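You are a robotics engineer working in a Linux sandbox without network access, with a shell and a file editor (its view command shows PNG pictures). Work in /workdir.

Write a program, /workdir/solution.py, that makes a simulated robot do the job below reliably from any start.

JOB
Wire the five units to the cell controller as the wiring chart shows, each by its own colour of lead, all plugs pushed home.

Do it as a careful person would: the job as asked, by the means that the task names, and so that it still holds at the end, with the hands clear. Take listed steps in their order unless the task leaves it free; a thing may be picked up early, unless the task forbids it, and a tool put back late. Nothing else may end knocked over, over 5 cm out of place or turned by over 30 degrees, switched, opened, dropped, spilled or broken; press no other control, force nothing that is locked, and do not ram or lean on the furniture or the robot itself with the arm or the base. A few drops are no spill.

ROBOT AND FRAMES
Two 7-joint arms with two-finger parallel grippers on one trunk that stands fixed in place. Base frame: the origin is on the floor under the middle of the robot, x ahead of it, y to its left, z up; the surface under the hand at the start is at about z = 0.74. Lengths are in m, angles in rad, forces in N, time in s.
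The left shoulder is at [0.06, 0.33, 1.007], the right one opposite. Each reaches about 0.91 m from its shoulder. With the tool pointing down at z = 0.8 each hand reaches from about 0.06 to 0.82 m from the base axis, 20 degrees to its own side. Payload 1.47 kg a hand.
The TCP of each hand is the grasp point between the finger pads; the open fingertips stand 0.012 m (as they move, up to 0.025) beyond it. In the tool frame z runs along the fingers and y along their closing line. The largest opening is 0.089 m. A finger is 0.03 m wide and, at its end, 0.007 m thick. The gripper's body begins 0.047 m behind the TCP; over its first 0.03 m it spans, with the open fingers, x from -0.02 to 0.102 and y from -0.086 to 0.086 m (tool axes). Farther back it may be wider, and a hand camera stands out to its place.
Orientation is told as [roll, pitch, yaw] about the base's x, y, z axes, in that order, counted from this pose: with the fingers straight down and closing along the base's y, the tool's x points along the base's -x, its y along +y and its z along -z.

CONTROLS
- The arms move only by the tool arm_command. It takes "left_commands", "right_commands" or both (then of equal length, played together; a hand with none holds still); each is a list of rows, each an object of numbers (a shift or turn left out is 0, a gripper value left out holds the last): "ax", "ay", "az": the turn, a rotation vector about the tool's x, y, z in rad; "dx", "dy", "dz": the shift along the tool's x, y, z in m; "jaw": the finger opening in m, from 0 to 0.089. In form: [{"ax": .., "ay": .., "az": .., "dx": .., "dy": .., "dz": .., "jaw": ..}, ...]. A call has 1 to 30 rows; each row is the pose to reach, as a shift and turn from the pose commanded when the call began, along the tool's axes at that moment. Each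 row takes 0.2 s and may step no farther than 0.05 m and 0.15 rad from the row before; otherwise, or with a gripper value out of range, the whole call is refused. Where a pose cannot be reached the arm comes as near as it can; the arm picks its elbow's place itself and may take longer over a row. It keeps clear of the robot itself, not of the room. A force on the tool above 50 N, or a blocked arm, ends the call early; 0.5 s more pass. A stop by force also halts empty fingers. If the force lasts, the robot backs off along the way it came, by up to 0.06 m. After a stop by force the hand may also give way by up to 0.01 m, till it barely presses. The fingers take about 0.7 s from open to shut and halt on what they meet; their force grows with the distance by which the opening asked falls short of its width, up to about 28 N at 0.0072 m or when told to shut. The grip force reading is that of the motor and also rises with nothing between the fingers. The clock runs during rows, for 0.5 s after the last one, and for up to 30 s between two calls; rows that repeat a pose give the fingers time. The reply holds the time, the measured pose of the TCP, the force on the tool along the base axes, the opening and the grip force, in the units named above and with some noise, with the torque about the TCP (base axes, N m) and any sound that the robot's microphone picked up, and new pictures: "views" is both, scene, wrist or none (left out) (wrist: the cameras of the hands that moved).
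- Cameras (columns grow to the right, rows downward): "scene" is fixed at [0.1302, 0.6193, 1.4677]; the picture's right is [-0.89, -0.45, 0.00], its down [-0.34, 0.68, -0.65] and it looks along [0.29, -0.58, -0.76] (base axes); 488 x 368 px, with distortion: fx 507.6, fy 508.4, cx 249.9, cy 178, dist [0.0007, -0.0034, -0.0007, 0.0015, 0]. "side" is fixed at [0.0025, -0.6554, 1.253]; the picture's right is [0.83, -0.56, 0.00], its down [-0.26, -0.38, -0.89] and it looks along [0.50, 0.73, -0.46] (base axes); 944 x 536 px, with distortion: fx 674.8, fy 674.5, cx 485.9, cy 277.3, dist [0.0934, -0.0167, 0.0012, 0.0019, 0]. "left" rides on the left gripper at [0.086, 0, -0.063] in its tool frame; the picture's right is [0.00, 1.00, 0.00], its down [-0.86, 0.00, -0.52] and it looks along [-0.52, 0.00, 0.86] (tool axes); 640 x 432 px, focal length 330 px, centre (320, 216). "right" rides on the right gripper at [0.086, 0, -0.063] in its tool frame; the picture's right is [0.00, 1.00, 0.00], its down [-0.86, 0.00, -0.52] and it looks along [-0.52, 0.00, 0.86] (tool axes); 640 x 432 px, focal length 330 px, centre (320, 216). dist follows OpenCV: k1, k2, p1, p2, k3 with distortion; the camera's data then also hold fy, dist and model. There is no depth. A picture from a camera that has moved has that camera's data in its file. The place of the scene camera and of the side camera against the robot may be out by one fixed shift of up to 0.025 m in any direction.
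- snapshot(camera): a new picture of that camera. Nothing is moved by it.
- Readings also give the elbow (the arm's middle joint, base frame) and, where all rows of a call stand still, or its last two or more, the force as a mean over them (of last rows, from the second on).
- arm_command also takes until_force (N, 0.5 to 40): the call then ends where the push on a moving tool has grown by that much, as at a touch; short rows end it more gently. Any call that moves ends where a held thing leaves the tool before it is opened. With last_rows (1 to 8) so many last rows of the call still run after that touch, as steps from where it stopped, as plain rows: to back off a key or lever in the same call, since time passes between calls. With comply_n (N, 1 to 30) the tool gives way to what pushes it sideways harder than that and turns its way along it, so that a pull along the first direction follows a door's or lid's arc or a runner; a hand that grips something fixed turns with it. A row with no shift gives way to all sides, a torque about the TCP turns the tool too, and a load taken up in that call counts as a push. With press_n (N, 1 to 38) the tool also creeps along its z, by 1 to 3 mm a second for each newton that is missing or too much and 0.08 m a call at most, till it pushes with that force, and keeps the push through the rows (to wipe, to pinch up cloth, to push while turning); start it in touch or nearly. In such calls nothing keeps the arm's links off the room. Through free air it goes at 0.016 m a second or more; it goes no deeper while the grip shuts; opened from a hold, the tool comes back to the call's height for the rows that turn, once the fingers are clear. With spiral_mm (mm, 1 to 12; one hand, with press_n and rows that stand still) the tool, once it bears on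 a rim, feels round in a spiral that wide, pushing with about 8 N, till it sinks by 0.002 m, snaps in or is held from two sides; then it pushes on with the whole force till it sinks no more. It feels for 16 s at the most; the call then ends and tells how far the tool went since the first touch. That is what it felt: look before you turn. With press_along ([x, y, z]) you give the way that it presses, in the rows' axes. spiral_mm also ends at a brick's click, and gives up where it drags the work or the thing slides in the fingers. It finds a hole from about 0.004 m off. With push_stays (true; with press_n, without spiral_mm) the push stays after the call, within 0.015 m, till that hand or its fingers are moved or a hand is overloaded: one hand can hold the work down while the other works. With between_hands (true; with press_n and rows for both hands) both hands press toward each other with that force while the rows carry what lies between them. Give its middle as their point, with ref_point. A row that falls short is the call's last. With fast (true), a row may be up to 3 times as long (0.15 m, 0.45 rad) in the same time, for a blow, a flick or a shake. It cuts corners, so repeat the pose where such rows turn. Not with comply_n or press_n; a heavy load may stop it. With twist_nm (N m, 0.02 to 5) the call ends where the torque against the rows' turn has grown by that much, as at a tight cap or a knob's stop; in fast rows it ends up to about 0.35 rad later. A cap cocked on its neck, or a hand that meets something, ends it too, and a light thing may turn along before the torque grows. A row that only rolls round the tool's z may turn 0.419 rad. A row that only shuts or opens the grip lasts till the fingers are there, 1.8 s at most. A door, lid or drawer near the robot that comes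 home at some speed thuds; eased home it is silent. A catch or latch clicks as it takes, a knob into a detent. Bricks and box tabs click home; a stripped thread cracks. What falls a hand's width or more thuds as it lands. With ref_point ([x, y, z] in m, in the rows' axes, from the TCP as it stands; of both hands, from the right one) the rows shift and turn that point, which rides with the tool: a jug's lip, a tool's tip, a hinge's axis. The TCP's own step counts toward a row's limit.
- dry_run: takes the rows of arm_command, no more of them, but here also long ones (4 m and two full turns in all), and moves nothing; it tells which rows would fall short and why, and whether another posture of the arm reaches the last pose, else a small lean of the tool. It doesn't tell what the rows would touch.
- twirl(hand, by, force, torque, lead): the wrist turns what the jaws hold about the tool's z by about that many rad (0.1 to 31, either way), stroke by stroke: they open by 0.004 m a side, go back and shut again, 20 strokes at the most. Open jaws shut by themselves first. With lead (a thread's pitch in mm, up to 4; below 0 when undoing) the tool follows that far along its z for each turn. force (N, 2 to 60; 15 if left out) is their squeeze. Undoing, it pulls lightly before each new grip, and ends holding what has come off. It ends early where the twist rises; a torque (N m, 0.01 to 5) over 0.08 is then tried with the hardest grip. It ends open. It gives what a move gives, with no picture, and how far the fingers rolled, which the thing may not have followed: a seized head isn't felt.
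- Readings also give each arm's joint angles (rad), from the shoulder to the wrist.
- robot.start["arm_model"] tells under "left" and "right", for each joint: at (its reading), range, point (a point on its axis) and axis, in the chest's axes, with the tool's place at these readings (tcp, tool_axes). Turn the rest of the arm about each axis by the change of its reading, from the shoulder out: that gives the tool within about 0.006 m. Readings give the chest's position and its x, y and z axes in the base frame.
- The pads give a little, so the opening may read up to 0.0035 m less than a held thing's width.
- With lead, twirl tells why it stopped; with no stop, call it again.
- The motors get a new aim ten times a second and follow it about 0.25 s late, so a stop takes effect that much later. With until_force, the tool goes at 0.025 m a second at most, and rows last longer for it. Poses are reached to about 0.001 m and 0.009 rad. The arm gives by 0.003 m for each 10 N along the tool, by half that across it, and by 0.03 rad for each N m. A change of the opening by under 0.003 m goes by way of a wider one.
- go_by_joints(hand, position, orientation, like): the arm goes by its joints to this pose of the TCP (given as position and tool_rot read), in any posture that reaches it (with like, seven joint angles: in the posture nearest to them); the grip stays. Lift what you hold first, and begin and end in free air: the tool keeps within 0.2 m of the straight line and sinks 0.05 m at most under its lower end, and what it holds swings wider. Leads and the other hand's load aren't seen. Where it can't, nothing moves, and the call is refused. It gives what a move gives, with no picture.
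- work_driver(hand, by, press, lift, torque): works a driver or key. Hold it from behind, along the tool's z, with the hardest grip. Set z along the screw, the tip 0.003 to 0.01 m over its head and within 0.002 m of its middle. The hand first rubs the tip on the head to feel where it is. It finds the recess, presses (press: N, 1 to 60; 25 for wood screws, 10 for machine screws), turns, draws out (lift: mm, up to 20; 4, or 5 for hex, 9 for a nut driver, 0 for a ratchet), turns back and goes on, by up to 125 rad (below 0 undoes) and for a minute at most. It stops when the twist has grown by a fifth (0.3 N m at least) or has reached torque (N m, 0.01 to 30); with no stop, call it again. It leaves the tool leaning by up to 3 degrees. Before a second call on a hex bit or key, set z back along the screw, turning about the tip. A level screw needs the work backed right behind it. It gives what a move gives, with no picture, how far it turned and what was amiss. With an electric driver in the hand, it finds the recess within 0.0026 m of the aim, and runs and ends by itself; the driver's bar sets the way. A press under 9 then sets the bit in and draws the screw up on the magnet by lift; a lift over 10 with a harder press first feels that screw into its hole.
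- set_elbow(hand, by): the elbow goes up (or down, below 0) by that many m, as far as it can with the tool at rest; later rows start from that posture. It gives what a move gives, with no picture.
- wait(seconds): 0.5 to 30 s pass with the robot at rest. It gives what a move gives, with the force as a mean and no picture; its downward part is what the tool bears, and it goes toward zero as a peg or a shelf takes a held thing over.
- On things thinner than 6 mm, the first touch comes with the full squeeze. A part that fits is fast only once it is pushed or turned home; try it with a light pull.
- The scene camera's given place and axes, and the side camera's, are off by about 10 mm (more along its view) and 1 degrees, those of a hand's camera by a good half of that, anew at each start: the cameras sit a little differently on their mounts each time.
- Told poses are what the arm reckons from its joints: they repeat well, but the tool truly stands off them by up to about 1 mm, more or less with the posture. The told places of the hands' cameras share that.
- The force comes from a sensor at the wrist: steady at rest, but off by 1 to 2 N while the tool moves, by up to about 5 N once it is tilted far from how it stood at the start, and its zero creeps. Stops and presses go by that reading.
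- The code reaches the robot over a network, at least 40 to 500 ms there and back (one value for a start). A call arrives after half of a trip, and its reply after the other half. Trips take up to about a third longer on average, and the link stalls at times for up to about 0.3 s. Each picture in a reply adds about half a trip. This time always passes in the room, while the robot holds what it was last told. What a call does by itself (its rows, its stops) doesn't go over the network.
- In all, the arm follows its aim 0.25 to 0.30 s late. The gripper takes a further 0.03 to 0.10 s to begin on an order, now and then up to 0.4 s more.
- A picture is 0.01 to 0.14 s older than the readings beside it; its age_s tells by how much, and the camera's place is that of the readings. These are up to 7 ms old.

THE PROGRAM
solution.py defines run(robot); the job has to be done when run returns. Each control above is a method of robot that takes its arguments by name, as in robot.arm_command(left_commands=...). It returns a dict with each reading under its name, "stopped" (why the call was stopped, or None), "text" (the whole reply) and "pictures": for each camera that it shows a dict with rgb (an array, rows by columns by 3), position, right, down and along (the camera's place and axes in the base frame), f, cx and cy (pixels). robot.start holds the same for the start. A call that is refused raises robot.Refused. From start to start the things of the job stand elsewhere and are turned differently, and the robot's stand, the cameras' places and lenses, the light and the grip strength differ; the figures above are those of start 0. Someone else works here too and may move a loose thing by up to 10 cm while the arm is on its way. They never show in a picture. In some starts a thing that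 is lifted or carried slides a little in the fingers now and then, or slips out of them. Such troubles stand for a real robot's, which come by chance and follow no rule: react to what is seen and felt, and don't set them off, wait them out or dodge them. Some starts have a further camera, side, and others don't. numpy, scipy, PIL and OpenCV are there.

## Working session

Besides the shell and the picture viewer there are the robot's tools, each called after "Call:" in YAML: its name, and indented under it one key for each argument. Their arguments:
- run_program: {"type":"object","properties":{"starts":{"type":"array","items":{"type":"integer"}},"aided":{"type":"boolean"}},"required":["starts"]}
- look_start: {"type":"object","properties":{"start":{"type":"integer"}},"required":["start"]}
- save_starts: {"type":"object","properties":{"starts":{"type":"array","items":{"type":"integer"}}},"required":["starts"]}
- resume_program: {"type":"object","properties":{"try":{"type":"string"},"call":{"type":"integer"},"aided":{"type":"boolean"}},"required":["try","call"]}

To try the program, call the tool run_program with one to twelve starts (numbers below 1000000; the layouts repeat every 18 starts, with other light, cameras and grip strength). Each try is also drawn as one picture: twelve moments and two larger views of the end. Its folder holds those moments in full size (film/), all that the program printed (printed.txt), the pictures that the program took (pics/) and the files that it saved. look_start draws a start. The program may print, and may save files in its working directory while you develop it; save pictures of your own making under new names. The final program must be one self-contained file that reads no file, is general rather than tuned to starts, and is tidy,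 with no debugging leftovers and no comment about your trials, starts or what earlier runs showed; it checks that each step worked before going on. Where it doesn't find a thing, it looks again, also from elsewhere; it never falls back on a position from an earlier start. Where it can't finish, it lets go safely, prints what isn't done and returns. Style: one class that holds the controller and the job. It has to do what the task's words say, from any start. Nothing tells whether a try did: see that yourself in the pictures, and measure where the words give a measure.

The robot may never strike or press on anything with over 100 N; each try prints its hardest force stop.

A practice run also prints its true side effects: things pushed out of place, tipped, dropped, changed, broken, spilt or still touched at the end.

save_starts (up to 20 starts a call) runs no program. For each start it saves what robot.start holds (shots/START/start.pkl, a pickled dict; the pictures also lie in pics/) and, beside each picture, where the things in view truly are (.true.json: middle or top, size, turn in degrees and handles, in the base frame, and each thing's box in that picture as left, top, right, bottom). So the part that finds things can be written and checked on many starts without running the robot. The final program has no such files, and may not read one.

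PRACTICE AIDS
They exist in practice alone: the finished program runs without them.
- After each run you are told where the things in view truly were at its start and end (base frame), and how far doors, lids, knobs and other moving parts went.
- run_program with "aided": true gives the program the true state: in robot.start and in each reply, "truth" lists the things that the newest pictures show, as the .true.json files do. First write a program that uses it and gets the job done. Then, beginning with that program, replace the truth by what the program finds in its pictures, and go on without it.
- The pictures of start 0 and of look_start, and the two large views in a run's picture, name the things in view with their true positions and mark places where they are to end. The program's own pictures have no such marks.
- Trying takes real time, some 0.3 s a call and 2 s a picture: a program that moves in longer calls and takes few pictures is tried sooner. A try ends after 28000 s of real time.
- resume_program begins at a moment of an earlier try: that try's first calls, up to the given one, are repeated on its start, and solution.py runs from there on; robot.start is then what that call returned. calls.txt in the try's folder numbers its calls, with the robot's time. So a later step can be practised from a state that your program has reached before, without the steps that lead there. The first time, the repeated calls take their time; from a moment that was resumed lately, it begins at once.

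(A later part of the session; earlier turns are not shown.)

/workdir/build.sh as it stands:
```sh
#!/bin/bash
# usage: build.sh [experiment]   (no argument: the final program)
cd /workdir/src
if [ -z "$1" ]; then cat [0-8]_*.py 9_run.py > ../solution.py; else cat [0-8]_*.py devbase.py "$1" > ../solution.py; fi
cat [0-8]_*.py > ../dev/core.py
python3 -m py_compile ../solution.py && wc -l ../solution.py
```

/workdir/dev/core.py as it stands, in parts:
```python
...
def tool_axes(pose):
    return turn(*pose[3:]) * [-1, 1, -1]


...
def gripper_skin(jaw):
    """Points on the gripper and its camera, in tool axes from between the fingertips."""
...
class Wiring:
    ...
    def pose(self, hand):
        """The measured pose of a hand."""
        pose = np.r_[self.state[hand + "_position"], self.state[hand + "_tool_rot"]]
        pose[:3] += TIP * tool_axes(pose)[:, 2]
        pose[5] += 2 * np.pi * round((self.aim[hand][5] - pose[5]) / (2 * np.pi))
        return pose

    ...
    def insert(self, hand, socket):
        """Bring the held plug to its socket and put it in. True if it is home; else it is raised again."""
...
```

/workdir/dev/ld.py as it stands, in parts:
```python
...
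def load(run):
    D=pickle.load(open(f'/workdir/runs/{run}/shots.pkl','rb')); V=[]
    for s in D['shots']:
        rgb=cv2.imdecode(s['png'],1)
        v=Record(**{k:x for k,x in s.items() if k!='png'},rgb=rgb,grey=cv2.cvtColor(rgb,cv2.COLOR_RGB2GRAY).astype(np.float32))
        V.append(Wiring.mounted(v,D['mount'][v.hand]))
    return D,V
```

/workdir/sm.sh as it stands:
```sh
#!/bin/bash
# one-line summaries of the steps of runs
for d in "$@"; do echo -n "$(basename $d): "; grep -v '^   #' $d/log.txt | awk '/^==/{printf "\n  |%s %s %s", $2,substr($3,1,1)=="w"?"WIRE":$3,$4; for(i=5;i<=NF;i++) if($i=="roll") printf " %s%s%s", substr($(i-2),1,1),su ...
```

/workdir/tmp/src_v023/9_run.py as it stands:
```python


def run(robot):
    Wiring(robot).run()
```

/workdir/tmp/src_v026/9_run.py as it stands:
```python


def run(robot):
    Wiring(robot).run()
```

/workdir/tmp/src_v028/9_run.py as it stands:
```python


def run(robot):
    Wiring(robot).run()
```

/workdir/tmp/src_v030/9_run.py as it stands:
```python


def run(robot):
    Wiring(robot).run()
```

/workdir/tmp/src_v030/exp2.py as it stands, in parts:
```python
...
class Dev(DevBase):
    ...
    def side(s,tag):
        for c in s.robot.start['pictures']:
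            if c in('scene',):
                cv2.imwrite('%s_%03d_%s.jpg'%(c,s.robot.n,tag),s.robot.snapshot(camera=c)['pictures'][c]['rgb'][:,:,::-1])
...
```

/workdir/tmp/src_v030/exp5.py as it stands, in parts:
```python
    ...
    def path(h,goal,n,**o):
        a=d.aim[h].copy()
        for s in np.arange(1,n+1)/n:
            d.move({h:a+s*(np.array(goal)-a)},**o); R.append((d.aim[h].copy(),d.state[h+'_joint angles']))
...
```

Call:
run_program:
  starts: [745596,885836,433731,883607,779964,636055,199074,739186,225586,304924,535553,400008]

```text
start 745596: the program ran to its end; ended at 747 s after 390 calls; force stops 0; side effects: none; picture: runs/031_start745596/film.png
truly, at the start (base frame, m): blue lead middle [0.223, 0.045, 0.743]; blue plug middle [0.217, 0.261, 0.747], turned 1.0 degrees; blue plug middle [0.228, -0.171, 0.747], turned -179.0 degrees; yellow lead middle [0.285, -0.031, 0.743]; yellow plug middle [0.286, 0.184, 0.747], turned 0.0 degrees; yellow plug middle [0.284, -0.245, 0.747], turned -180.0 degrees; green lead middle [0.326, 0.099, 0.743]; green plug middle [0.343, 0.313, 0.747], turned -6.0 degrees; green plug middle [0.335, -0.115, 0.747], turned -170.0 degrees; red lead middle [0.367, -0.017, 0.743]; red plug middle [0.356, 0.197, 0.747], turned 3.0 degrees; red plug middle [0.377, -0.232, 0.747], turned -177.0 degrees; white lead middle [0.399, 0.079, 0.743]; white plug middle [0.379, 0.293, 0.747], turned 5.0 degrees; white plug middle [0.419, -0.134, 0.747], turned -175.0 degrees; wiring chart middle [0.715, -0.02, 0.873], turned -91.0 degrees
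truly, at the end (base frame, m): blue lead middle [0.333, 0.234, 0.762]; blue plug middle [0.441, 0.32, 0.781], turned -90.0 degrees; blue plug middle [0.441, 0.142, 0.78], turned -91.0 degrees; yellow lead middle [0.334, 0.145, 0.762]; yellow plug middle [0.439, 0.235, 0.781], turned -90.0 degrees; yellow plug middle [0.44, 0.05, 0.78], turned -90.0 degrees; green lead middle [0.338, -0.013, 0.766]; green plug middle [0.44, 0.096, 0.78], turned -90.0 degrees; green plug middle [0.439, -0.125, 0.781], turned -90.0 degrees; red lead middle [0.331, -0.118, 0.761]; red plug middle [0.44, -0.042, 0.78], turned -90.0 degrees; red plug middle [0.44, -0.2, 0.78], turned -90.0 degrees; white lead middle [0.351, -0.136, 0.767]; white plug middle [0.439, 0.004, 0.78], turned -90.0 degrees; white plug middle [0.44, -0.275, 0.781], turned -90.0 degrees
All leads are wired as the chart shows.

start 885836: the program ran to its end; ended at 673 s after 362 calls; force stops 0; side effects: none; picture: runs/031_start885836/film.png
truly, at the start (base frame, m): blue lead middle [0.332, -0.019, 0.743]; blue plug middle [0.325, 0.198, 0.747], turned 2.0 degrees; blue plug middle [0.339, -0.235, 0.747], turned -178.0 degrees; yellow lead middle [0.392, -0.04, 0.745]; yellow plug middle [0.432, 0.169, 0.748], turned -20.0 degrees; yellow plug middle [0.384, -0.254, 0.747], turned -180.0 degrees; green lead middle [0.391, 0.088, 0.743]; green plug middle [0.364, 0.301, 0.747], turned 8.0 degrees; green plug middle [0.415, -0.125, 0.747], turned -173.0 degrees; red lead middle [0.472, -0.107, 0.743]; red plug middle [0.445, 0.106, 0.747], turned 7.0 degrees; red plug middle [0.498, -0.32, 0.747], turned -173.0 degrees; white lead middle [0.485, 0.07, 0.743]; white plug middle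 [0.448, 0.282, 0.747], turned 10.0 degrees; white plug middle [0.522, -0.142, 0.747], turned -170.0 degrees
truly, at the end (base frame, m): blue lead middle [0.433, 0.183, 0.763]; blue plug middle [0.541, 0.27, 0.781], turned -90.0 degrees; blue plug middle [0.541, 0.092, 0.78], turned -90.0 degrees; yellow lead middle [0.434, 0.096, 0.761]; yellow plug middle [0.539, 0.185, 0.781], turned -90.0 degrees; yellow plug middle [0.54, 0.0, 0.78], turned -90.0 degrees; green lead middle [0.437, -0.063, 0.769]; green plug middle [0.539, 0.046, 0.781], turned -90.0 degrees; green plug middle [0.539, -0.175, 0.781], turned -90.0 degrees; red lead middle [0.431, -0.167, 0.762]; red plug middle [0.539, -0.092, 0.781], turned -90.0 degrees; red plug middle [0.54, -0.25, 0.78], turned -90.0 degrees; white lead middle [0.451, -0.186, 0.767]; white plug middle [0.54, -0.046, 0.78], turned -90.0 degrees; white plug middle [0.54, -0.325, 0.781], turned -90.0 degrees
All leads are wired as the chart shows.

start 433731: the program ran to its end; ended at 573 s after 310 calls; force stops 0; side effects: none; picture: runs/031_start433731/film.png
truly, at the start (base frame, m): blue lead middle [0.306, 0.076, 0.743]; blue plug middle [0.339, 0.29, 0.747], turned -7.0 degrees; blue plug middle [0.286, -0.14, 0.747], turned 177.0 degrees; yellow lead middle [0.377, -0.167, 0.745]; yellow plug middle [0.333, 0.041, 0.747], turned 4.0 degrees; yellow plug middle [0.433, -0.373, 0.747], turned -168.0 degrees; green lead middle [0.372, -0.004, 0.743]; green plug middle [0.386, 0.209, 0.747], turned -5.0 degrees; green plug middle [0.322, -0.209, 0.747], turned 157.0 degrees; red lead middle [0.389, -0.131, 0.745]; red plug middle [0.41, 0.082, 0.747], turned -1.0 degrees; red plug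 middle [0.342, -0.34, 0.747], turned 167.0 degrees; white lead middle [0.428, -0.047, 0.743]; white plug middle [0.422, 0.167, 0.747], turned 2.0 degrees; white plug middle [0.434, -0.262, 0.747], turned -178.0 degrees
truly, at the end (base frame, m): blue lead middle [0.383, 0.133, 0.762]; blue plug middle [0.491, 0.22, 0.78], turned -90.0 degrees; blue plug middle [0.491, 0.042, 0.78], turned -90.0 degrees; yellow lead middle [0.384, 0.045, 0.762]; yellow plug middle [0.489, 0.135, 0.781], turned -90.0 degrees; yellow plug middle [0.489, -0.05, 0.781], turned -90.0 degrees; green lead middle [0.388, -0.113, 0.764]; green plug middle [0.489, -0.004, 0.781], turned -90.0 degrees; green plug middle [0.489, -0.225, 0.781], turned -90.0 degrees; red lead middle [0.381, -0.218, 0.761]; red plug middle [0.49, -0.142, 0.78], turned -90.0 degrees; red plug middle [0.49, -0.3, 0.78], turned -90.0 degrees; white lead middle [0.402, -0.236, 0.761]; white plug middle [0.489, -0.096, 0.78], turned -90.0 degrees; white plug middle [0.49, -0.375, 0.78], turned -90.0 degrees
All leads are wired as the chart shows.

start 883607: the program ran to its end; ended at 969 s after 549 calls; force stops 0; side effects: none; picture: runs/031_start883607/film.png
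truly, at the start (base frame, m): blue lead middle [0.266, -0.085, 0.743]; blue plug middle [0.254, 0.131, 0.747], turned 2.0 degrees; blue plug middle [0.276, -0.301, 0.747], turned -177.0 degrees; yellow lead middle [0.286, 0.114, 0.743]; yellow plug middle [0.316, 0.326, 0.747], turned -8.0 degrees; yellow plug middle [0.252, -0.099, 0.747], turned 168.0 degrees; green lead middle [0.362, 0.11, 0.745]; green plug middle [0.396, 0.321, 0.747], turned -6.0 degrees; green plug middle [0.296, -0.092, 0.748], turned 154.0 degrees; red lead middle [0.328, 0.027, 0.743]; red plug middle [0.335, 0.239, 0.747], turned -10.0 degrees; red plug middle [0.334, -0.186, 0.747], turned 175.0 degrees; white lead middle [0.401, -0.064, 0.743]; white plug middle [0.384, 0.15, 0.747], turned 5.0 degrees; white plug middle [0.418, -0.278, 0.747], turned -175.0 degrees; wiring chart middle [0.698, -0.123, 0.873], turned -88.0 degrees
truly, at the end (base frame, m): blue lead middle [0.333, 0.183, 0.761]; blue plug middle [0.441, 0.27, 0.78], turned -90.0 degrees; blue plug middle [0.441, 0.092, 0.78], turned -90.0 degrees; yellow lead middle [0.334, 0.095, 0.762]; yellow plug middle [0.439, 0.185, 0.781], turned -90.0 degrees; yellow plug middle [0.44, 0.0, 0.78], turned -90.0 degrees; green lead middle [0.338, -0.062, 0.765]; green plug middle [0.439, 0.046, 0.781], turned -90.0 degrees; green plug middle [0.439, -0.175, 0.781], turned -90.0 degrees; red lead middle [0.334, -0.155, 0.76]; red plug middle [0.439, -0.092, 0.78], turned -90.0 degrees; red plug middle [0.44, -0.249, 0.78], turned -92.0 degrees; white lead middle [0.352, -0.186, 0.763]; white plug middle [0.439, -0.046, 0.781], turned -90.0 degrees; white plug middle [0.44, -0.325, 0.781], turned -90.0 degrees
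A red plug is laid down again.
A red plug is laid down again.
All leads are wired as the chart shows.

start 779964: the program ran to its end; ended at 754 s after 365 calls; force stops 0; side effects: none; picture: runs/031_start779964/film.png
truly, at the start (base frame, m): blue lead middle [0.228, 0.077, 0.743]; blue plug middle [0.229, 0.294, 0.747], turned 0.0 degrees; blue plug middle [0.228, -0.139, 0.747], turned 180.0 degrees; yellow lead middle [0.261, -0.057, 0.743]; yellow plug middle [0.297, 0.155, 0.747], turned -10.0 degrees; yellow plug middle [0.226, -0.269, 0.747], turned 170.0 degrees; green lead middle [0.398, 0.082, 0.743]; green plug middle [0.37, 0.292, 0.747], turned -2.0 degrees; green plug middle [0.425, -0.128, 0.747], turned 177.0 degrees; red lead middle [0.382, -0.001, 0.744]; red plug middle [0.436, 0.207, 0.747], turned -13.0 degrees; red plug middle [0.34, -0.211, 0.747], turned 173.0 degrees; white lead middle [0.395, -0.011, 0.745]; white plug middle [0.398, 0.204, 0.747], turned -1.0 degrees; white plug middle [0.398, -0.225, 0.747], turned -180.0 degrees; wiring chart middle [0.706, -0.065, 0.873], turned -100.0 degrees
truly, at the end (base frame, m): blue lead middle [0.333, 0.183, 0.762]; blue plug middle [0.441, 0.27, 0.781], turned -90.0 degrees; blue plug middle [0.441, 0.092, 0.78], turned -90.0 degrees; yellow lead middle [0.334, 0.095, 0.762]; yellow plug middle [0.44, 0.185, 0.78], turned -90.0 degrees; yellow plug middle [0.439, 0.0, 0.781], turned -90.0 degrees; green lead middle [0.338, -0.063, 0.765]; green plug middle [0.439, 0.046, 0.781], turned -90.0 degrees; green plug middle [0.44, -0.175, 0.78], turned -90.0 degrees; red lead middle [0.331, -0.167, 0.761]; red plug middle [0.439, -0.092, 0.781], turned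 -90.0 degrees; red plug middle [0.44, -0.25, 0.78], turned -90.0 degrees; white lead middle [0.352, -0.186, 0.764]; white plug middle [0.439, -0.046, 0.781], turned -90.0 degrees; white plug middle [0.439, -0.325, 0.781], turned -90.0 degrees
All leads are wired as the chart shows.

start 636055: the program ran to its end; ended at 566 s after 332 calls; force stops 0; side effects: none; picture: runs/031_start636055/film.png
truly, at the start (base frame, m): blue lead middle [0.209, -0.017, 0.743]; blue plug middle [0.209, 0.2, 0.747], turned 0.0 degrees; blue plug middle [0.208, -0.233, 0.747], turned 180.0 degrees; yellow lead middle [0.252, -0.038, 0.743]; yellow plug middle [0.263, 0.177, 0.747], turned -3.0 degrees; yellow plug middle [0.241, -0.252, 0.747], turned 177.0 degrees; green lead middle [0.312, 0.063, 0.743]; green plug middle [0.319, 0.277, 0.747], turned -2.0 degrees; green plug middle [0.305, -0.152, 0.747], turned 178.0 degrees; red lead middle [0.34, -0.134, 0.743]; red plug middle [0.356, 0.08, 0.747], turned -4.0 degrees; red plug middle [0.325, -0.348, 0.747], turned 176.0 degrees; white lead middle [0.4, 0.059, 0.743]; white plug middle [0.389, 0.273, 0.747], turned 3.0 degrees; white plug middle [0.411, -0.156, 0.747], turned -177.0 degrees; wiring chart middle [0.737, -0.065, 0.873], turned -96.0 degrees
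truly, at the end (base frame, m): blue lead middle [0.333, 0.133, 0.762]; blue plug middle [0.441, 0.22, 0.781], turned -90.0 degrees; blue plug middle [0.441, 0.042, 0.781], turned -89.0 degrees; yellow lead middle [0.334, 0.045, 0.761]; yellow plug middle [0.44, 0.135, 0.78], turned -90.0 degrees; yellow plug middle [0.44, -0.05, 0.78], turned -90.0 degrees; green lead middle [0.338, -0.113, 0.764]; green plug middle [0.439, -0.004, 0.781], turned -89.0 degrees; green plug middle [0.44, -0.225, 0.781], turned -90.0 degrees; red lead middle [0.331, -0.217, 0.762]; red plug middle [0.439, -0.142, 0.781], turned -90.0 degrees; red plug middle [0.439, -0.3, 0.781], turned -90.0 degrees; white lead middle [0.352, -0.236, 0.763]; white plug middle [0.439, -0.096, 0.781], turned -90.0 degrees; white plug middle [0.44, -0.375, 0.78], turned -91.0 degrees
All leads are wired as the chart shows.

start 199074: the program ran to its end; ended at 817 s after 437 calls; force stops 0; side effects: none; picture: runs/031_start199074/film.png
truly, at the start (base frame, m): blue lead middle [0.212, 0.087, 0.743]; blue plug middle [0.214, 0.303, 0.747], turned -1.0 degrees; blue plug middle [0.21, -0.13, 0.747], turned 179.0 degrees; yellow lead middle [0.405, 0.081, 0.743]; yellow plug middle [0.371, 0.293, 0.747], turned 13.0 degrees; yellow plug middle [0.44, -0.13, 0.747], turned -169.0 degrees; green lead middle [0.358, -0.003, 0.747]; green plug middle [0.44, 0.194, 0.747], turned -23.0 degrees; green plug middle [0.312, -0.211, 0.747], turned 177.0 degrees; red lead middle [0.351, -0.102, 0.743]; red plug middle [0.365, 0.11, 0.747], turned -9.0 degrees; red plug middle [0.345, -0.316, 0.747], turned 176.0 degrees; white lead middle [0.391, -0.012, 0.744]; white plug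 middle [0.409, 0.2, 0.748], turned -17.0 degrees; white plug middle [0.396, -0.226, 0.747], turned 177.0 degrees; wiring chart middle [0.694, 0.028, 0.873], turned -93.0 degrees
truly, at the end (base frame, m): blue lead middle [0.333, 0.183, 0.761]; blue plug middle [0.441, 0.27, 0.78], turned -90.0 degrees; blue plug middle [0.441, 0.092, 0.78], turned -90.0 degrees; yellow lead middle [0.334, 0.095, 0.761]; yellow plug middle [0.44, 0.185, 0.78], turned -90.0 degrees; yellow plug middle [0.439, 0.0, 0.781], turned -90.0 degrees; green lead middle [0.339, -0.064, 0.759]; green plug middle [0.439, 0.046, 0.78], turned -89.0 degrees; green plug middle [0.44, -0.175, 0.78], turned -90.0 degrees; red lead middle [0.331, -0.168, 0.761]; red plug middle [0.44, -0.092, 0.78], turned -90.0 degrees; red plug middle [0.44, -0.25, 0.781], turned -90.0 degrees; white lead middle [0.353, -0.186, 0.764]; white plug middle [0.44, -0.046, 0.781], turned -90.0 degrees; white plug middle [0.44, -0.325, 0.78], turned -90.0 degrees
All leads are wired as the chart shows.

start 739186: the program ran to its end; ended at 719 s after 385 calls; force stops 0; side effects: none; picture: runs/031_start739186/film.png
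truly, at the start (base frame, m): blue lead middle [0.217, 0.026, 0.743]; blue plug middle [0.216, 0.243, 0.747], turned 0.0 degrees; blue plug middle [0.218, -0.19, 0.747], turned -180.0 degrees; yellow lead middle [0.28, -0.088, 0.745]; yellow plug middle [0.238, 0.121, 0.747], turned 15.0 degrees; yellow plug middle [0.271, -0.297, 0.747], turned 163.0 degrees; green lead middle [0.283, 0.02, 0.743]; green plug middle [0.307, 0.233, 0.747], turned -6.0 degrees; green plug middle [0.251, -0.191, 0.747], turned 173.0 degrees; red lead middle [0.364, -0.133, 0.743]; red plug middle [0.367, 0.082, 0.747], turned -1.0 degrees; red plug middle [0.361, -0.348, 0.747], turned 179.0 degrees; white lead middle [0.4, -0.063, 0.743]; white plug middle [0.386, 0.151, 0.747], turned 4.0 degrees; white plug middle [0.414, -0.277, 0.747], turned -176.0 degrees; wiring chart middle [0.714, -0.01, 0.873], turned -77.0 degrees
truly, at the end (base frame, m): blue lead middle [0.333, 0.183, 0.762]; blue plug middle [0.441, 0.27, 0.781], turned -90.0 degrees; blue plug middle [0.441, 0.092, 0.78], turned -90.0 degrees; yellow lead middle [0.334, 0.095, 0.761]; yellow plug middle [0.439, 0.185, 0.781], turned -90.0 degrees; yellow plug middle [0.44, 0.0, 0.78], turned -89.0 degrees; green lead middle [0.338, -0.063, 0.764]; green plug middle [0.44, 0.046, 0.78], turned -90.0 degrees; green plug middle [0.44, -0.175, 0.78], turned -90.0 degrees; red lead middle [0.331, -0.167, 0.761]; red plug middle [0.44, -0.092, 0.78], turned -90.0 degrees; red plug middle [0.44, -0.25, 0.78], turned -90.0 degrees; white lead middle [0.352, -0.185, 0.764]; white plug middle [0.439, -0.046, 0.781], turned -90.0 degrees; white plug middle [0.44, -0.325, 0.78], turned -90.0 degrees
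All leads are wired as the chart shows.

start 225586: the program ran to its end; ended at 927 s after 473 calls; force stops 0; side effects: none; picture: runs/031_start225586/film.png
truly, at the start (base frame, m): blue lead middle [0.372, 0.113, 0.743]; blue plug middle [0.392, 0.328, 0.747], turned -5.0 degrees; blue plug middle [0.352, -0.103, 0.747], turned 175.0 degrees; yellow lead middle [0.41, -0.129, 0.743]; yellow plug middle [0.366, 0.082, 0.747], turned 12.0 degrees; yellow plug middle [0.453, -0.339, 0.747], turned -168.0 degrees; green lead middle [0.506, 0.116, 0.744]; green plug middle [0.495, 0.331, 0.747], turned 3.0 degrees; green plug middle [0.514, -0.098, 0.75], turned -179.0 degrees; red lead middle [0.534, 0.01, 0.743]; red plug middle [0.532, 0.225, 0.747], turned 0.0 degrees; red plug middle [0.535, -0.205, 0.747], turned 179.0 degrees; white lead middle [0.499, -0.07, 0.743]; white plug middle [0.478, 0.144, 0.747], turned 5.0 degrees; white plug middle [0.519, -0.284, 0.747], turned -175.0 degrees
truly, at the end (base frame, m): blue lead middle [0.433, 0.183, 0.761]; blue plug middle [0.541, 0.27, 0.78], turned -91.0 degrees; blue plug middle [0.541, 0.092, 0.78], turned -90.0 degrees; yellow lead middle [0.434, 0.095, 0.762]; yellow plug middle [0.539, 0.185, 0.781], turned -90.0 degrees; yellow plug middle [0.54, 0.0, 0.78], turned -90.0 degrees; green lead middle [0.438, -0.064, 0.764]; green plug middle [0.539, 0.046, 0.781], turned -90.0 degrees; green plug middle [0.54, -0.175, 0.78], turned -90.0 degrees; red lead middle [0.432, -0.165, 0.76]; red plug middle [0.539, -0.092, 0.78], turned -90.0 degrees; red plug middle [0.539, -0.25, 0.78], turned -90.0 degrees; white lead middle [0.45, -0.186, 0.768]; white plug middle [0.54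, -0.046, 0.78], turned -90.0 degrees; white plug middle [0.539, -0.325, 0.781], turned -90.0 degrees
All leads are wired as the chart shows.

start 304924: the program ran to its end; ended at 825 s after 388 calls; force stops 0; side effects: none; picture: runs/031_start304924/film.png
truly, at the start (base frame, m): blue lead middle [0.324, -0.003, 0.743]; blue plug middle [0.331, 0.214, 0.747], turned -2.0 degrees; blue plug middle [0.317, -0.219, 0.747], turned 178.0 degrees; yellow lead middle [0.364, -0.012, 0.743]; yellow plug middle [0.368, 0.203, 0.747], turned -1.0 degrees; yellow plug middle [0.36, -0.227, 0.747], turned 179.0 degrees; green lead middle [0.531, 0.087, 0.743]; green plug middle [0.522, 0.302, 0.747], turned 2.0 degrees; green plug middle [0.539, -0.128, 0.747], turned -178.0 degrees; red lead middle [0.486, -0.132, 0.743]; red plug middle [0.419, 0.071, 0.747], turned 23.0 degrees; red plug middle [0.53, -0.342, 0.747], turned -170.0 degrees; white lead middle [0.488, -0.018, 0.743]; white plug middle [0.439, 0.19, 0.747], turned 14.0 degrees; white plug middle [0.542, -0.226, 0.747], turned -166.0 degrees
truly, at the end (base frame, m): blue lead middle [0.433, 0.133, 0.763]; blue plug middle [0.541, 0.22, 0.781], turned -90.0 degrees; blue plug middle [0.541, 0.042, 0.78], turned -90.0 degrees; yellow lead middle [0.434, 0.045, 0.762]; yellow plug middle [0.539, 0.135, 0.781], turned -90.0 degrees; yellow plug middle [0.539, -0.05, 0.781], turned -90.0 degrees; green lead middle [0.445, -0.133, 0.76]; green plug middle [0.539, -0.004, 0.78], turned -89.0 degrees; green plug middle [0.54, -0.225, 0.78], turned -90.0 degrees; red lead middle [0.444, -0.223, 0.767]; red plug middle [0.54, -0.142, 0.78], turned -90.0 degrees; red plug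 middle [0.539, -0.3, 0.781], turned -90.0 degrees; white lead middle [0.452, -0.231, 0.762]; white plug middle [0.54, -0.096, 0.78], turned -89.0 degrees; white plug middle [0.539, -0.375, 0.78], turned -91.0 degrees
All leads are wired as the chart shows.

start 535553: the program ran to its end; ended at 612 s after 334 calls; force stops 0; side effects: none; picture: runs/031_start535553/film.png
truly, at the start (base frame, m): blue lead middle [0.281, 0.184, 0.743]; blue plug middle [0.302, 0.399, 0.747], turned -5.0 degrees; blue plug middle [0.263, -0.032, 0.747], turned 176.0 degrees; yellow lead middle [0.295, 0.047, 0.743]; yellow plug middle [0.311, 0.261, 0.747], turned -3.0 degrees; yellow plug middle [0.275, -0.167, 0.747], turned 175.0 degrees; green lead middle [0.475, 0.132, 0.743]; green plug middle [0.458, 0.346, 0.747], turned 1.0 degrees; green plug middle [0.491, -0.082, 0.747], turned -176.0 degrees; red lead middle [0.387, 0.122, 0.743]; red plug middle [0.376, 0.336, 0.747], turned 3.0 degrees; red plug middle [0.398, -0.093, 0.747], turned -178.0 degrees; white lead middle [0.418, 0.045, 0.744]; white plug middle [0.488, 0.247, 0.748], turned -22.0 degrees; white plug middle [0.373, -0.164, 0.747], turned 171.0 degrees; wiring chart middle [0.784, -0.047, 0.873], turned -91.0 degrees
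truly, at the end (base frame, m): blue lead middle [0.383, 0.233, 0.762]; blue plug middle [0.491, 0.32, 0.781], turned -90.0 degrees; blue plug middle [0.491, 0.142, 0.78], turned -90.0 degrees; yellow lead middle [0.384, 0.145, 0.762]; yellow plug middle [0.489, 0.235, 0.781], turned -90.0 degrees; yellow plug middle [0.49, 0.05, 0.78], turned -89.0 degrees; green lead middle [0.388, -0.013, 0.766]; green plug middle [0.489, 0.096, 0.781], turned -90.0 degrees; green plug middle [0.49, -0.125, 0.78], turned -90.0 degrees; red lead middle [0.381, -0.118, 0.761]; red plug middle [0.49, -0.042, 0.78], turned -90.0 degrees; red plug middle [0.49, -0.2, 0.78], turned -90.0 degrees; white lead middle [0.401, -0.136, 0.766]; white plug middle [0.489, 0.004, 0.781], turned -90.0 degrees; white plug middle [0.49, -0.275, 0.78], turned -90.0 degrees
The left hand could not take a green plug.
All leads are wired as the chart shows.

start 400008: the program ran to its end; ended at 911 s after 442 calls; force stops 0; side effects: none; picture: runs/031_start400008/film.png
truly, at the start (base frame, m): blue lead middle [0.212, 0.087, 0.743]; blue plug middle [0.214, 0.303, 0.747], turned -1.0 degrees; blue plug middle [0.21, -0.13, 0.747], turned 179.0 degrees; yellow lead middle [0.405, 0.081, 0.743]; yellow plug middle [0.371, 0.293, 0.747], turned 13.0 degrees; yellow plug middle [0.44, -0.131, 0.747], turned -169.0 degrees; green lead middle [0.358, -0.004, 0.747]; green plug middle [0.44, 0.194, 0.747], turned -23.0 degrees; green plug middle [0.312, -0.211, 0.747], turned 177.0 degrees; red lead middle [0.351, -0.102, 0.743]; red plug middle [0.365, 0.11, 0.747], turned -9.0 degrees; red plug middle [0.345, -0.316, 0.747], turned 176.0 degrees; white lead middle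 [0.391, -0.012, 0.744]; white plug middle [0.409, 0.2, 0.748], turned -17.0 degrees; white plug middle [0.395, -0.226, 0.747], turned 177.0 degrees; wiring chart middle [0.694, 0.028, 0.873], turned -93.0 degrees
truly, at the end (base frame, m): blue lead middle [0.333, 0.184, 0.761]; blue plug middle [0.441, 0.27, 0.781], turned -90.0 degrees; blue plug middle [0.441, 0.092, 0.78], turned -90.0 degrees; yellow lead middle [0.352, 0.071, 0.759]; yellow plug middle [0.439, 0.185, 0.781], turned -90.0 degrees; yellow plug middle [0.439, 0.0, 0.781], turned -89.0 degrees; green lead middle [0.339, -0.063, 0.76]; green plug middle [0.439, 0.046, 0.781], turned -90.0 degrees; green plug middle [0.44, -0.175, 0.78], turned -90.0 degrees; red lead middle [0.331, -0.167, 0.762]; red plug middle [0.439, -0.092, 0.781], turned -90.0 degrees; red plug middle [0.44, -0.25, 0.78], turned -90.0 degrees; white lead middle [0.359, -0.17, 0.767]; white plug middle [0.439, -0.045, 0.78], turned -93.0 degrees; white plug middle [0.44, -0.324, 0.78], turned -92.0 degrees
All leads are wired as the chart shows.
```

```bash
cd /workdir; head -c 900 runs/031_start535553/calls.txt; echo; grep -n -i "stopped" runs/031_start535553/calls.txt | cut -c1-170 | head -30; ls runs/031_start535553/pics | head -3; ls runs/031_start535553/pics | wc -l; ls -d runs/*start{17,1007,2015,3023,52019,7019,8117,9107} 2>/dev/null
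```

```text
1 1.1 s go_by_joints
2 3.0 s go_by_joints
3 4.9 s arm_command
4 5.0 s snapshot
5 5.2 s snapshot
6 7.0 s arm_command
7 7.1 s snapshot
8 7.3 s snapshot
9 13.3 s arm_command
10 13.4 s snapshot
11 13.6 s snapshot
12 16.2 s arm_command
13 16.3 s snapshot
14 16.6 s snapshot
15 18.3 s arm_command
16 18.4 s snapshot
17 18.7 s snapshot
18 20.2 s arm_command
19 20.4 s snapshot
20 20.6 s snapshot
21 34.2 s arm_command
22 34.3 s snapshot
23 34.5 s snapshot
24 36.7 s arm_command
25 36.9 s snapshot
26 37.1 s snapshot
27 39.1 s arm_command
28 39.2 s snapshot
29 39.4 s snapshot
30 46.3 s go_by_joints
31 49.1 s go_by_joints
32 53.1 s arm_command
33 54.4 s arm_command
34 54.5 s snapshot
35 54.9 s snapshot
36 56.3 s arm_command
37 58.3 s arm_command
38 59.4 s arm_command
39 60.9 s arm_command
40 62.2 s arm_command
41 63.2 s arm_command
42 65.1 s arm_command
43 66.2 s arm_command
44 67.7 s arm_command
45 68
000_left.json
000_left.png
000_right.json
166
runs/018_start2015
runs/021_start3023
runs/022_start3023
runs/023_start7019
runs/029_start9107
```

```bash
cd /workdir && ./build.sh exp3.py
```

```text
1341 ../solution.py
```

Call:
run_program:
  starts: [535553,883607]
  aided: true

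```text
start 535553: the program ran to its end; ended at 604 s after 335 calls; force stops 0; side effects: none; picture: runs/032_start535553/film.png
truly, at the start (base frame, m): blue lead middle [0.281, 0.184, 0.743]; blue plug middle [0.302, 0.399, 0.747], turned -5.0 degrees; blue plug middle [0.263, -0.032, 0.747], turned 176.0 degrees; yellow lead middle [0.295, 0.047, 0.743]; yellow plug middle [0.311, 0.261, 0.747], turned -3.0 degrees; yellow plug middle [0.275, -0.167, 0.747], turned 175.0 degrees; green lead middle [0.475, 0.132, 0.743]; green plug middle [0.458, 0.346, 0.747], turned 1.0 degrees; green plug middle [0.491, -0.082, 0.747], turned -176.0 degrees; red lead middle [0.387, 0.122, 0.743]; red plug middle [0.376, 0.336, 0.747], turned 3.0 degrees; red plug middle [0.398, -0.093, 0.747], turned -178.0 degrees; white lead middle [0.418, 0.045, 0.744]; white plug middle [0.488, 0.247, 0.748], turned -22.0 degrees; white plug middle [0.373, -0.164, 0.747], turned 171.0 degrees; wiring chart middle [0.784, -0.047, 0.873], turned -91.0 degrees
truly, at the end (base frame, m): blue lead middle [0.383, 0.234, 0.761]; blue plug middle [0.491, 0.32, 0.78], turned -90.0 degrees; blue plug middle [0.491, 0.142, 0.781], turned -90.0 degrees; yellow lead middle [0.384, 0.145, 0.762]; yellow plug middle [0.49, 0.235, 0.78], turned -90.0 degrees; yellow plug middle [0.489, 0.05, 0.781], turned -90.0 degrees; green lead middle [0.388, -0.013, 0.766]; green plug middle [0.489, 0.096, 0.781], turned -90.0 degrees; green plug middle [0.49, -0.125, 0.78], turned -90.0 degrees; red lead middle [0.381, -0.118, 0.76]; red plug middle [0.489, -0.042, 0.78], turned -90.0 degrees; red plug middle [0.49, -0.2, 0.78], turned -90.0 degrees; white lead middle [0.401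, -0.136, 0.766]; white plug middle [0.49, 0.004, 0.78], turned -90.0 degrees; white plug middle [0.49, -0.275, 0.78], turned -90.0 degrees
The left hand could not take a green plug.
All leads are wired as the chart shows.

start 883607: the program ran to its end; ended at 664 s after 390 calls; force stops 0; side effects: none; picture: runs/032_start883607/film.png
truly, at the start (base frame, m): blue lead middle [0.266, -0.085, 0.743]; blue plug middle [0.254, 0.131, 0.747], turned 2.0 degrees; blue plug middle [0.276, -0.301, 0.747], turned -177.0 degrees; yellow lead middle [0.286, 0.114, 0.743]; yellow plug middle [0.316, 0.326, 0.747], turned -8.0 degrees; yellow plug middle [0.252, -0.099, 0.747], turned 168.0 degrees; green lead middle [0.362, 0.11, 0.745]; green plug middle [0.396, 0.321, 0.747], turned -6.0 degrees; green plug middle [0.296, -0.092, 0.748], turned 154.0 degrees; red lead middle [0.328, 0.027, 0.743]; red plug middle [0.335, 0.239, 0.747], turned -10.0 degrees; red plug middle [0.334, -0.186, 0.747], turned 175.0 degrees; white lead middle [0.401, -0.064, 0.743]; white plug middle [0.384, 0.15, 0.747], turned 5.0 degrees; white plug middle [0.418, -0.278, 0.747], turned -175.0 degrees; wiring chart middle [0.698, -0.123, 0.873], turned -88.0 degrees
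truly, at the end (base frame, m): blue lead middle [0.333, 0.184, 0.76]; blue plug middle [0.441, 0.27, 0.779], turned -90.0 degrees; blue plug middle [0.441, 0.092, 0.781], turned -90.0 degrees; yellow lead middle [0.334, 0.094, 0.761]; yellow plug middle [0.439, 0.185, 0.779], turned -89.0 degrees; yellow plug middle [0.439, 0.0, 0.781], turned -89.0 degrees; green lead middle [0.338, -0.063, 0.764]; green plug middle [0.439, 0.046, 0.781], turned -90.0 degrees; green plug middle [0.439, -0.175, 0.781], turned -90.0 degrees; red lead middle [0.331, -0.169, 0.761]; red plug middle [0.44, -0.092, 0.78], turned -90.0 degrees; red plug middle [0.439, -0.25, 0.781], turned -89.0 degrees; white lead middle [0.353, -0.186, 0.761]; white plug middle [0.439, -0.046, 0.781], turned -90.0 degrees; white plug middle [0.44, -0.325, 0.78], turned -90.0 degrees
All leads are wired as the chart shows.
```

```bash
cd /workdir && ./build.sh && cmp solution.py tmp/final_v030.py && echo restored; ./sm.sh runs/032_*; grep -B9 -A4 'TAKE left False' runs/032_start535553/log.txt | cut -c1-260; grep -v '^   #' runs/032_start535553/log.txt | grep -B5 'TAKE left False' | cut -c1-260
```

```text
1256 ../solution.py
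restored
032_start535553:   |t41 WIRE red ls0 rs0 ok ok  |t136 shift white le-0  |t176 WIRE white ls0 rs0 ok ok  |t257 shift green le-0 TAKEFAIL-left(0.0395)  |t291 shift green ls-13  |t343 WIRE green ls0 rs16 ok ok  |t435 WIRE yellow ls0 rs0 ok ok  |t517 WIRE blue ls0 rs0 ok ok  |t604 end 
032_start883607:   |t40 shift white re0  |t77 WIRE white ls0 rs0 ok ok  |t150 shift green ls0  |t190 shift green ls0  |t230 shift red ls0  |t270 WIRE red ls0 rs0 ok ok  |t359 WIRE green ls0 rs0 ok ok  |t444 WIRE yellow ls0 rs0 ok ok  |t532 shift blue rs0  |t571 WIRE blue ls0 rs0 ok ok  |t664 end 
   #148 t267.3 l(0.3965 0.5736 0.9603|-0.00 0.00 0.08)F[-0.3, 0.0, 0.2] w0.0887 J1.0,-1.0,-1.2,2.1,-0.9,1.6,-2.9 {'hand': 'left'}  
   #149 t270.2 l(0.4889 0.3492 0.8797|0.00 0.35 -0.00)F[-0.4, 0.1, 0.2] w0.0395 J2.0,-0.9,-1.7,1.9,-0.7,1.6,-2.6   
   #150 t272.3 l(0.4894 0.3482 0.8313|0.00 0.35 -0.00)F[-0.8, -0.1, 0.1] w0.0395 J2.0,-0.9,-1.7,1.9,-0.8,1.5,-2.6   
  SECOND left [-0.3, 1.2, -0.0]
   #152 t273.7 l(0.4615 0.3497 0.7893|0.01 0.35 0.01)F[-0.3, 0.0, 0.4] w0.0395 J1.9,-0.9,-1.8,2.0,-0.8,1.4,-2.5   
   #153 t275.6 l(0.4609 0.3500 0.7650|0.01 0.35 0.01)F[-0.3, 0.3, 0.1] w0.0395 J2.0,-1.0,-1.8,2.1,-0.9,1.4,-2.5 {'until_force': 6}  
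   #154 t276.6 l(0.4619 0.3491 0.7660|-0.00 0.35 0.02)F[-0.6, 0.2, 0.1] w0.0395 J2.0,-1.0,-1.8,2.0,-0.9,1.4,-2.5   
   #155 t277.9 l(0.4630 0.3485 0.7630|-0.01 0.35 0.02)F[-0.5, 0.0, 1.0] w0.0395 J2.0,-1.0,-1.8,2.0,-0.9,1.4,-2.5 {'until_force': 3.5} stopped in row 3 (left hand): the force on the tool changed by as much as was asked; the commanded p {'stopped in row 3 (left 
   #156 t279.0 l(0.4633 0.3485 0.7626|-0.01 0.34 0.02)F[-0.5, 0.2, 0.1] w0.0395 J2.0,-1.0,-1.8,2.1,-0.9,1.4,-2.5 {'until_force': 3.5} stopped in row 2 (left hand): the force on the tool changed by as much as was asked; the commanded p {'stopped in row 2 (left 
  TAKE left False 0.0395 [0.0, 0.0, 0.0046]
   #157 t280.1 l(0.4626 0.3484 0.7632|-0.01 0.35 0.02)F[0.3, 0.4, 1.5] w0.0395 J2.0,-1.0,-1.8,2.0,-0.9,1.4,-2.5   
   #158 t281.3 l(0.4833 0.3497 0.8218|-0.01 0.35 0.02)F[-0.4, 0.2, 0.1] w0.0395 J2.0,-0.9,-1.7,1.9,-0.8,1.5,-2.6   
   #159 t282.4 l(0.4730 0.3495 0.8800|-0.01 0.35 0.02)F[-0.3, 0.5, -0.2] w0.0395 J1.9,-0.9,-1.6,1.9,-0.7,1.6,-2.6   
   #160 t286.1 l(0.4662 0.1641 0.9499|0.01 0.46 0.10)F[-0.5, 0.1, 0.3] w0.0887 J2.4,-0.8,-1.7,1.6,-0.5,1.7,-2.2 r(0.4650 -0.1158 0.9498|0.00 0.45 -0.10)F[-0.6, -0.2, 0.0] w0.0887 J2.6,-0.7,-1.9,1.6,-0.3,1.7,-2.3   
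  TRUTH b(204,375,7 h85 p0) b(243,-56,7 h-94 p0) g(48,322,7 h91 p0) g(15,-106,7 h-86 p0) r(17,-66,41 h0 p-1) r(16,-224,40 h0 p-1) w(16,-20,40 h0 p-1) w(16,-299,40 h0 p0) y(195,237,7 h87 p0) y(231,-191,7 h-95 p0)
  FOUND b(203,375,7 h84 p0)0.90 b(242,-55,7 h-94 p0)0.89 g(47,323,7 h90 p0)0.87 g(13,-106,7 h-85 p0)0.87 y(194,238,7 h86 p0)0.92 y(230,-190,7 h-95 p0)0.87 filled 0000011011 over [] views 6
  SEATS - - - - - 1.1 1.5 - 0.8 -1.2
== t257 shift green left end roll -0 lean 0.35 cost 0.12 g(47,323,7 h90 p0) to >(65,550,7 h5 p0) 0.56
  SECOND left [-0.3, 1.2, -0.0]
  TAKE left False 0.0395 [0.0, 0.0, 0.0046]
```

```bash
cd /workdir && cat > solution.py <<'E'
import cv2
def run(robot):
    for cam in ("scene", "side", "left", "right"):
        try:
            p = robot.snapshot(camera=cam)["pictures"][cam]
            cv2.imwrite("touch_%s.png" % cam, p["rgb"][..., ::-1])
        except Exception as e:
            print(cam, e)
E
sed -n 152,160p runs/032_start535553/calls.txt
```

```text
152 273.7 s arm_command
153 275.6 s arm_command
154 276.6 s arm_command
155 277.9 s arm_command
156 279.0 s arm_command
157 280.1 s arm_command
158 281.3 s arm_command
159 282.4 s arm_command
160 286.1 s arm_command
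```

Call:
resume_program:
  try: "032_start535553"
  call: 156

```text
start 535553: the program ran to its end; ended at 280 s after 4 calls; force stops 0; side effects: none; picture: runs/033_start535553/film.png
truly, at the start (base frame, m): blue lead middle [0.281, 0.184, 0.743]; blue plug middle [0.302, 0.399, 0.747], turned -5.0 degrees; blue plug middle [0.263, -0.032, 0.747], turned 176.0 degrees; yellow lead middle [0.295, 0.047, 0.743]; yellow plug middle [0.311, 0.261, 0.747], turned -3.0 degrees; yellow plug middle [0.275, -0.167, 0.747], turned 175.0 degrees; green lead middle [0.475, 0.132, 0.743]; green plug middle [0.458, 0.346, 0.747], turned 1.0 degrees; green plug middle [0.491, -0.082, 0.747], turned -176.0 degrees; red lead middle [0.387, 0.122, 0.743]; red plug middle [0.376, 0.336, 0.747], turned 3.0 degrees; red plug middle [0.398, -0.093, 0.747], turned -178.0 degrees; white lead middle [0.418, 0.045, 0.744]; white plug middle [0.488, 0.247, 0.748], turned -22.0 degrees; white plug middle [0.373, -0.164, 0.747], turned 171.0 degrees; wiring chart middle [0.784, -0.047, 0.873], turned -91.0 degrees
truly, at the end (base frame, m): blue lead middle [0.281, 0.184, 0.743]; blue plug middle [0.263, -0.032, 0.747], turned 176.0 degrees; yellow lead middle [0.295, 0.047, 0.743]; yellow plug middle [0.311, 0.261, 0.747], turned -3.0 degrees; yellow plug middle [0.275, -0.167, 0.747], turned 175.0 degrees; green lead middle [0.475, 0.132, 0.743]; green plug middle [0.458, 0.346, 0.747], turned 1.0 degrees; green plug middle [0.491, -0.082, 0.747], turned -176.0 degrees; red lead middle [0.381, -0.118, 0.761]; red plug middle [0.489, -0.042, 0.781], turned -90.0 degrees; red plug middle [0.49, -0.2, 0.78], turned -90.0 degrees; white lead middle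 [0.401, -0.136, 0.766]; white plug middle [0.49, 0.004, 0.78], turned -90.0 degrees; white plug middle [0.49, -0.275, 0.78], turned -90.0 degrees
```

```bash
cd /workdir && ./build.sh && python3 - <<'E'
import cv2,glob,numpy as np
ims=[cv2.imread(f) for f in sorted(glob.glob('runs/033_start535553/touch_*.png'))]
print(sorted(glob.glob('runs/033_start535553/touch_*.png')))
ims=[cv2.resize(i,None,fx=520/i.shape[0],fy=520/i.shape[0]) for i in ims[-2:]]
cv2.imwrite('tmp/b.png',np.hstack(ims))
E
```

```text
1256 ../solution.py
['runs/033_start535553/touch_left.png', 'runs/033_start535553/touch_right.png', 'runs/033_start535553/touch_scene.png', 'runs/033_start535553/touch_side.png']
```

View /workdir/tmp/b.png

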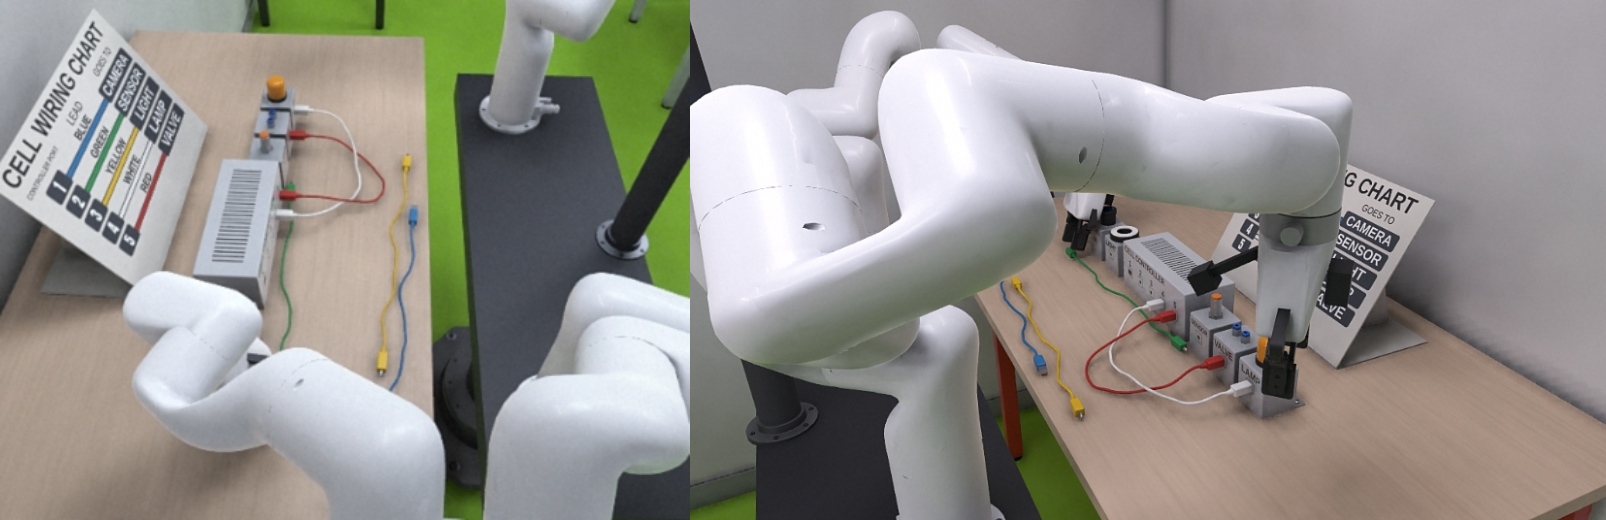

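```bash
cd /workdir && ls runs/033_start535553/pics; python3 - <<'E'
import cv2,json,glob,numpy as np,sys
sys.path.insert(0,'dev')
from core import *
f=sorted(glob.glob('runs/033_start535553/pics/*side.json'))[-1]; J=json.load(open(f)); print(J)
E
grep '#147' runs/032_start535553/log.txt | cut -c1-120
```

```text
187_scene.json
187_scene.png
188_side.json
188_side.png
189_left.json
189_left.png
190_right.json
190_right.png
{'position': [-0.0071, -0.988, 1.3778], 'right': [0.8953, -0.4455, 0.0], 'down': [-0.1936, -0.3892, -0.9006], 'along': [0.4012, 0.8063, -0.4347], 'f': 730.2, 'cx': 485.9, 'cy': 277.3, 'fy': 730.0, 'dist': [0.0934, -0.0167, 0.0012, 0.0019, 0], 'model': 'radial', 'age_s': 0.018}
   #147 t264.6 r(0.4061 -0.4753 0.9494|0.00 0.00 -0.80)F[-0.4, 0.0, -0.5] w0.0887 J0.9,-0.8,-1.0,2.3,-0.6,1.3,-2.2   
```

```bash
cd /workdir && python3 - <<'E'
import cv2,json,glob,numpy as np,sys
sys.path.insert(0,'dev')
from core import *
J=json.load(open('runs/033_start535553/pics/188_side.json'))
im=cv2.imread('runs/033_start535553/pics/188_side.png')
R=np.array([J['right'],J['down'],J['along']]); K=np.array([[J['f'],0,J['cx']],[0,J['fy'],J['cy']],[0,0,1]])
def pr(P):
    Q=(P-J['position'])@R.T
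    return cv2.projectPoints(Q,np.zeros(3),np.zeros(3),K,np.array(J['dist'],float))[0][:,0]
def crop(pose,jaw,box,s):
    a=cv2.resize(im[box[1]:box[3],box[0]:box[2]],None,fx=s,fy=s,interpolation=cv2.INTER_CUBIC)
    P=pose[:3]+gripper_skin(jaw)@tool_axes(pose).T
    for p in pr(P): cv2.circle(a,tuple(((p-box[:2])*s).astype(int)),1,(0,0,255),-1)
    G=np.array([(x,0,-h) for x in (0,-0.02,-0.04,-0.06,-0.08) for h in np.arange(0.06,0.19,0.02)])
    for p in pr(pose[:3]+G@tool_axes(pose).T): cv2.circle(a,tuple(((p-box[:2])*s).astype(int)),2,(0,255,0),-1)
    return a
a=crop(np.array([0.4061,-0.4753,0.9494,0,0,-0.8]),0.089,np.array([500,190,740,440]),3.2)
b=crop(np.array([0.4633,0.3485,0.7626,-0.01,0.34,0.02]),0.04,np.array([360,175,485,300]),6.4)
cv2.imwrite('tmp/b.png',np.hstack([a,b]))
E
```

```text
(no output)
```

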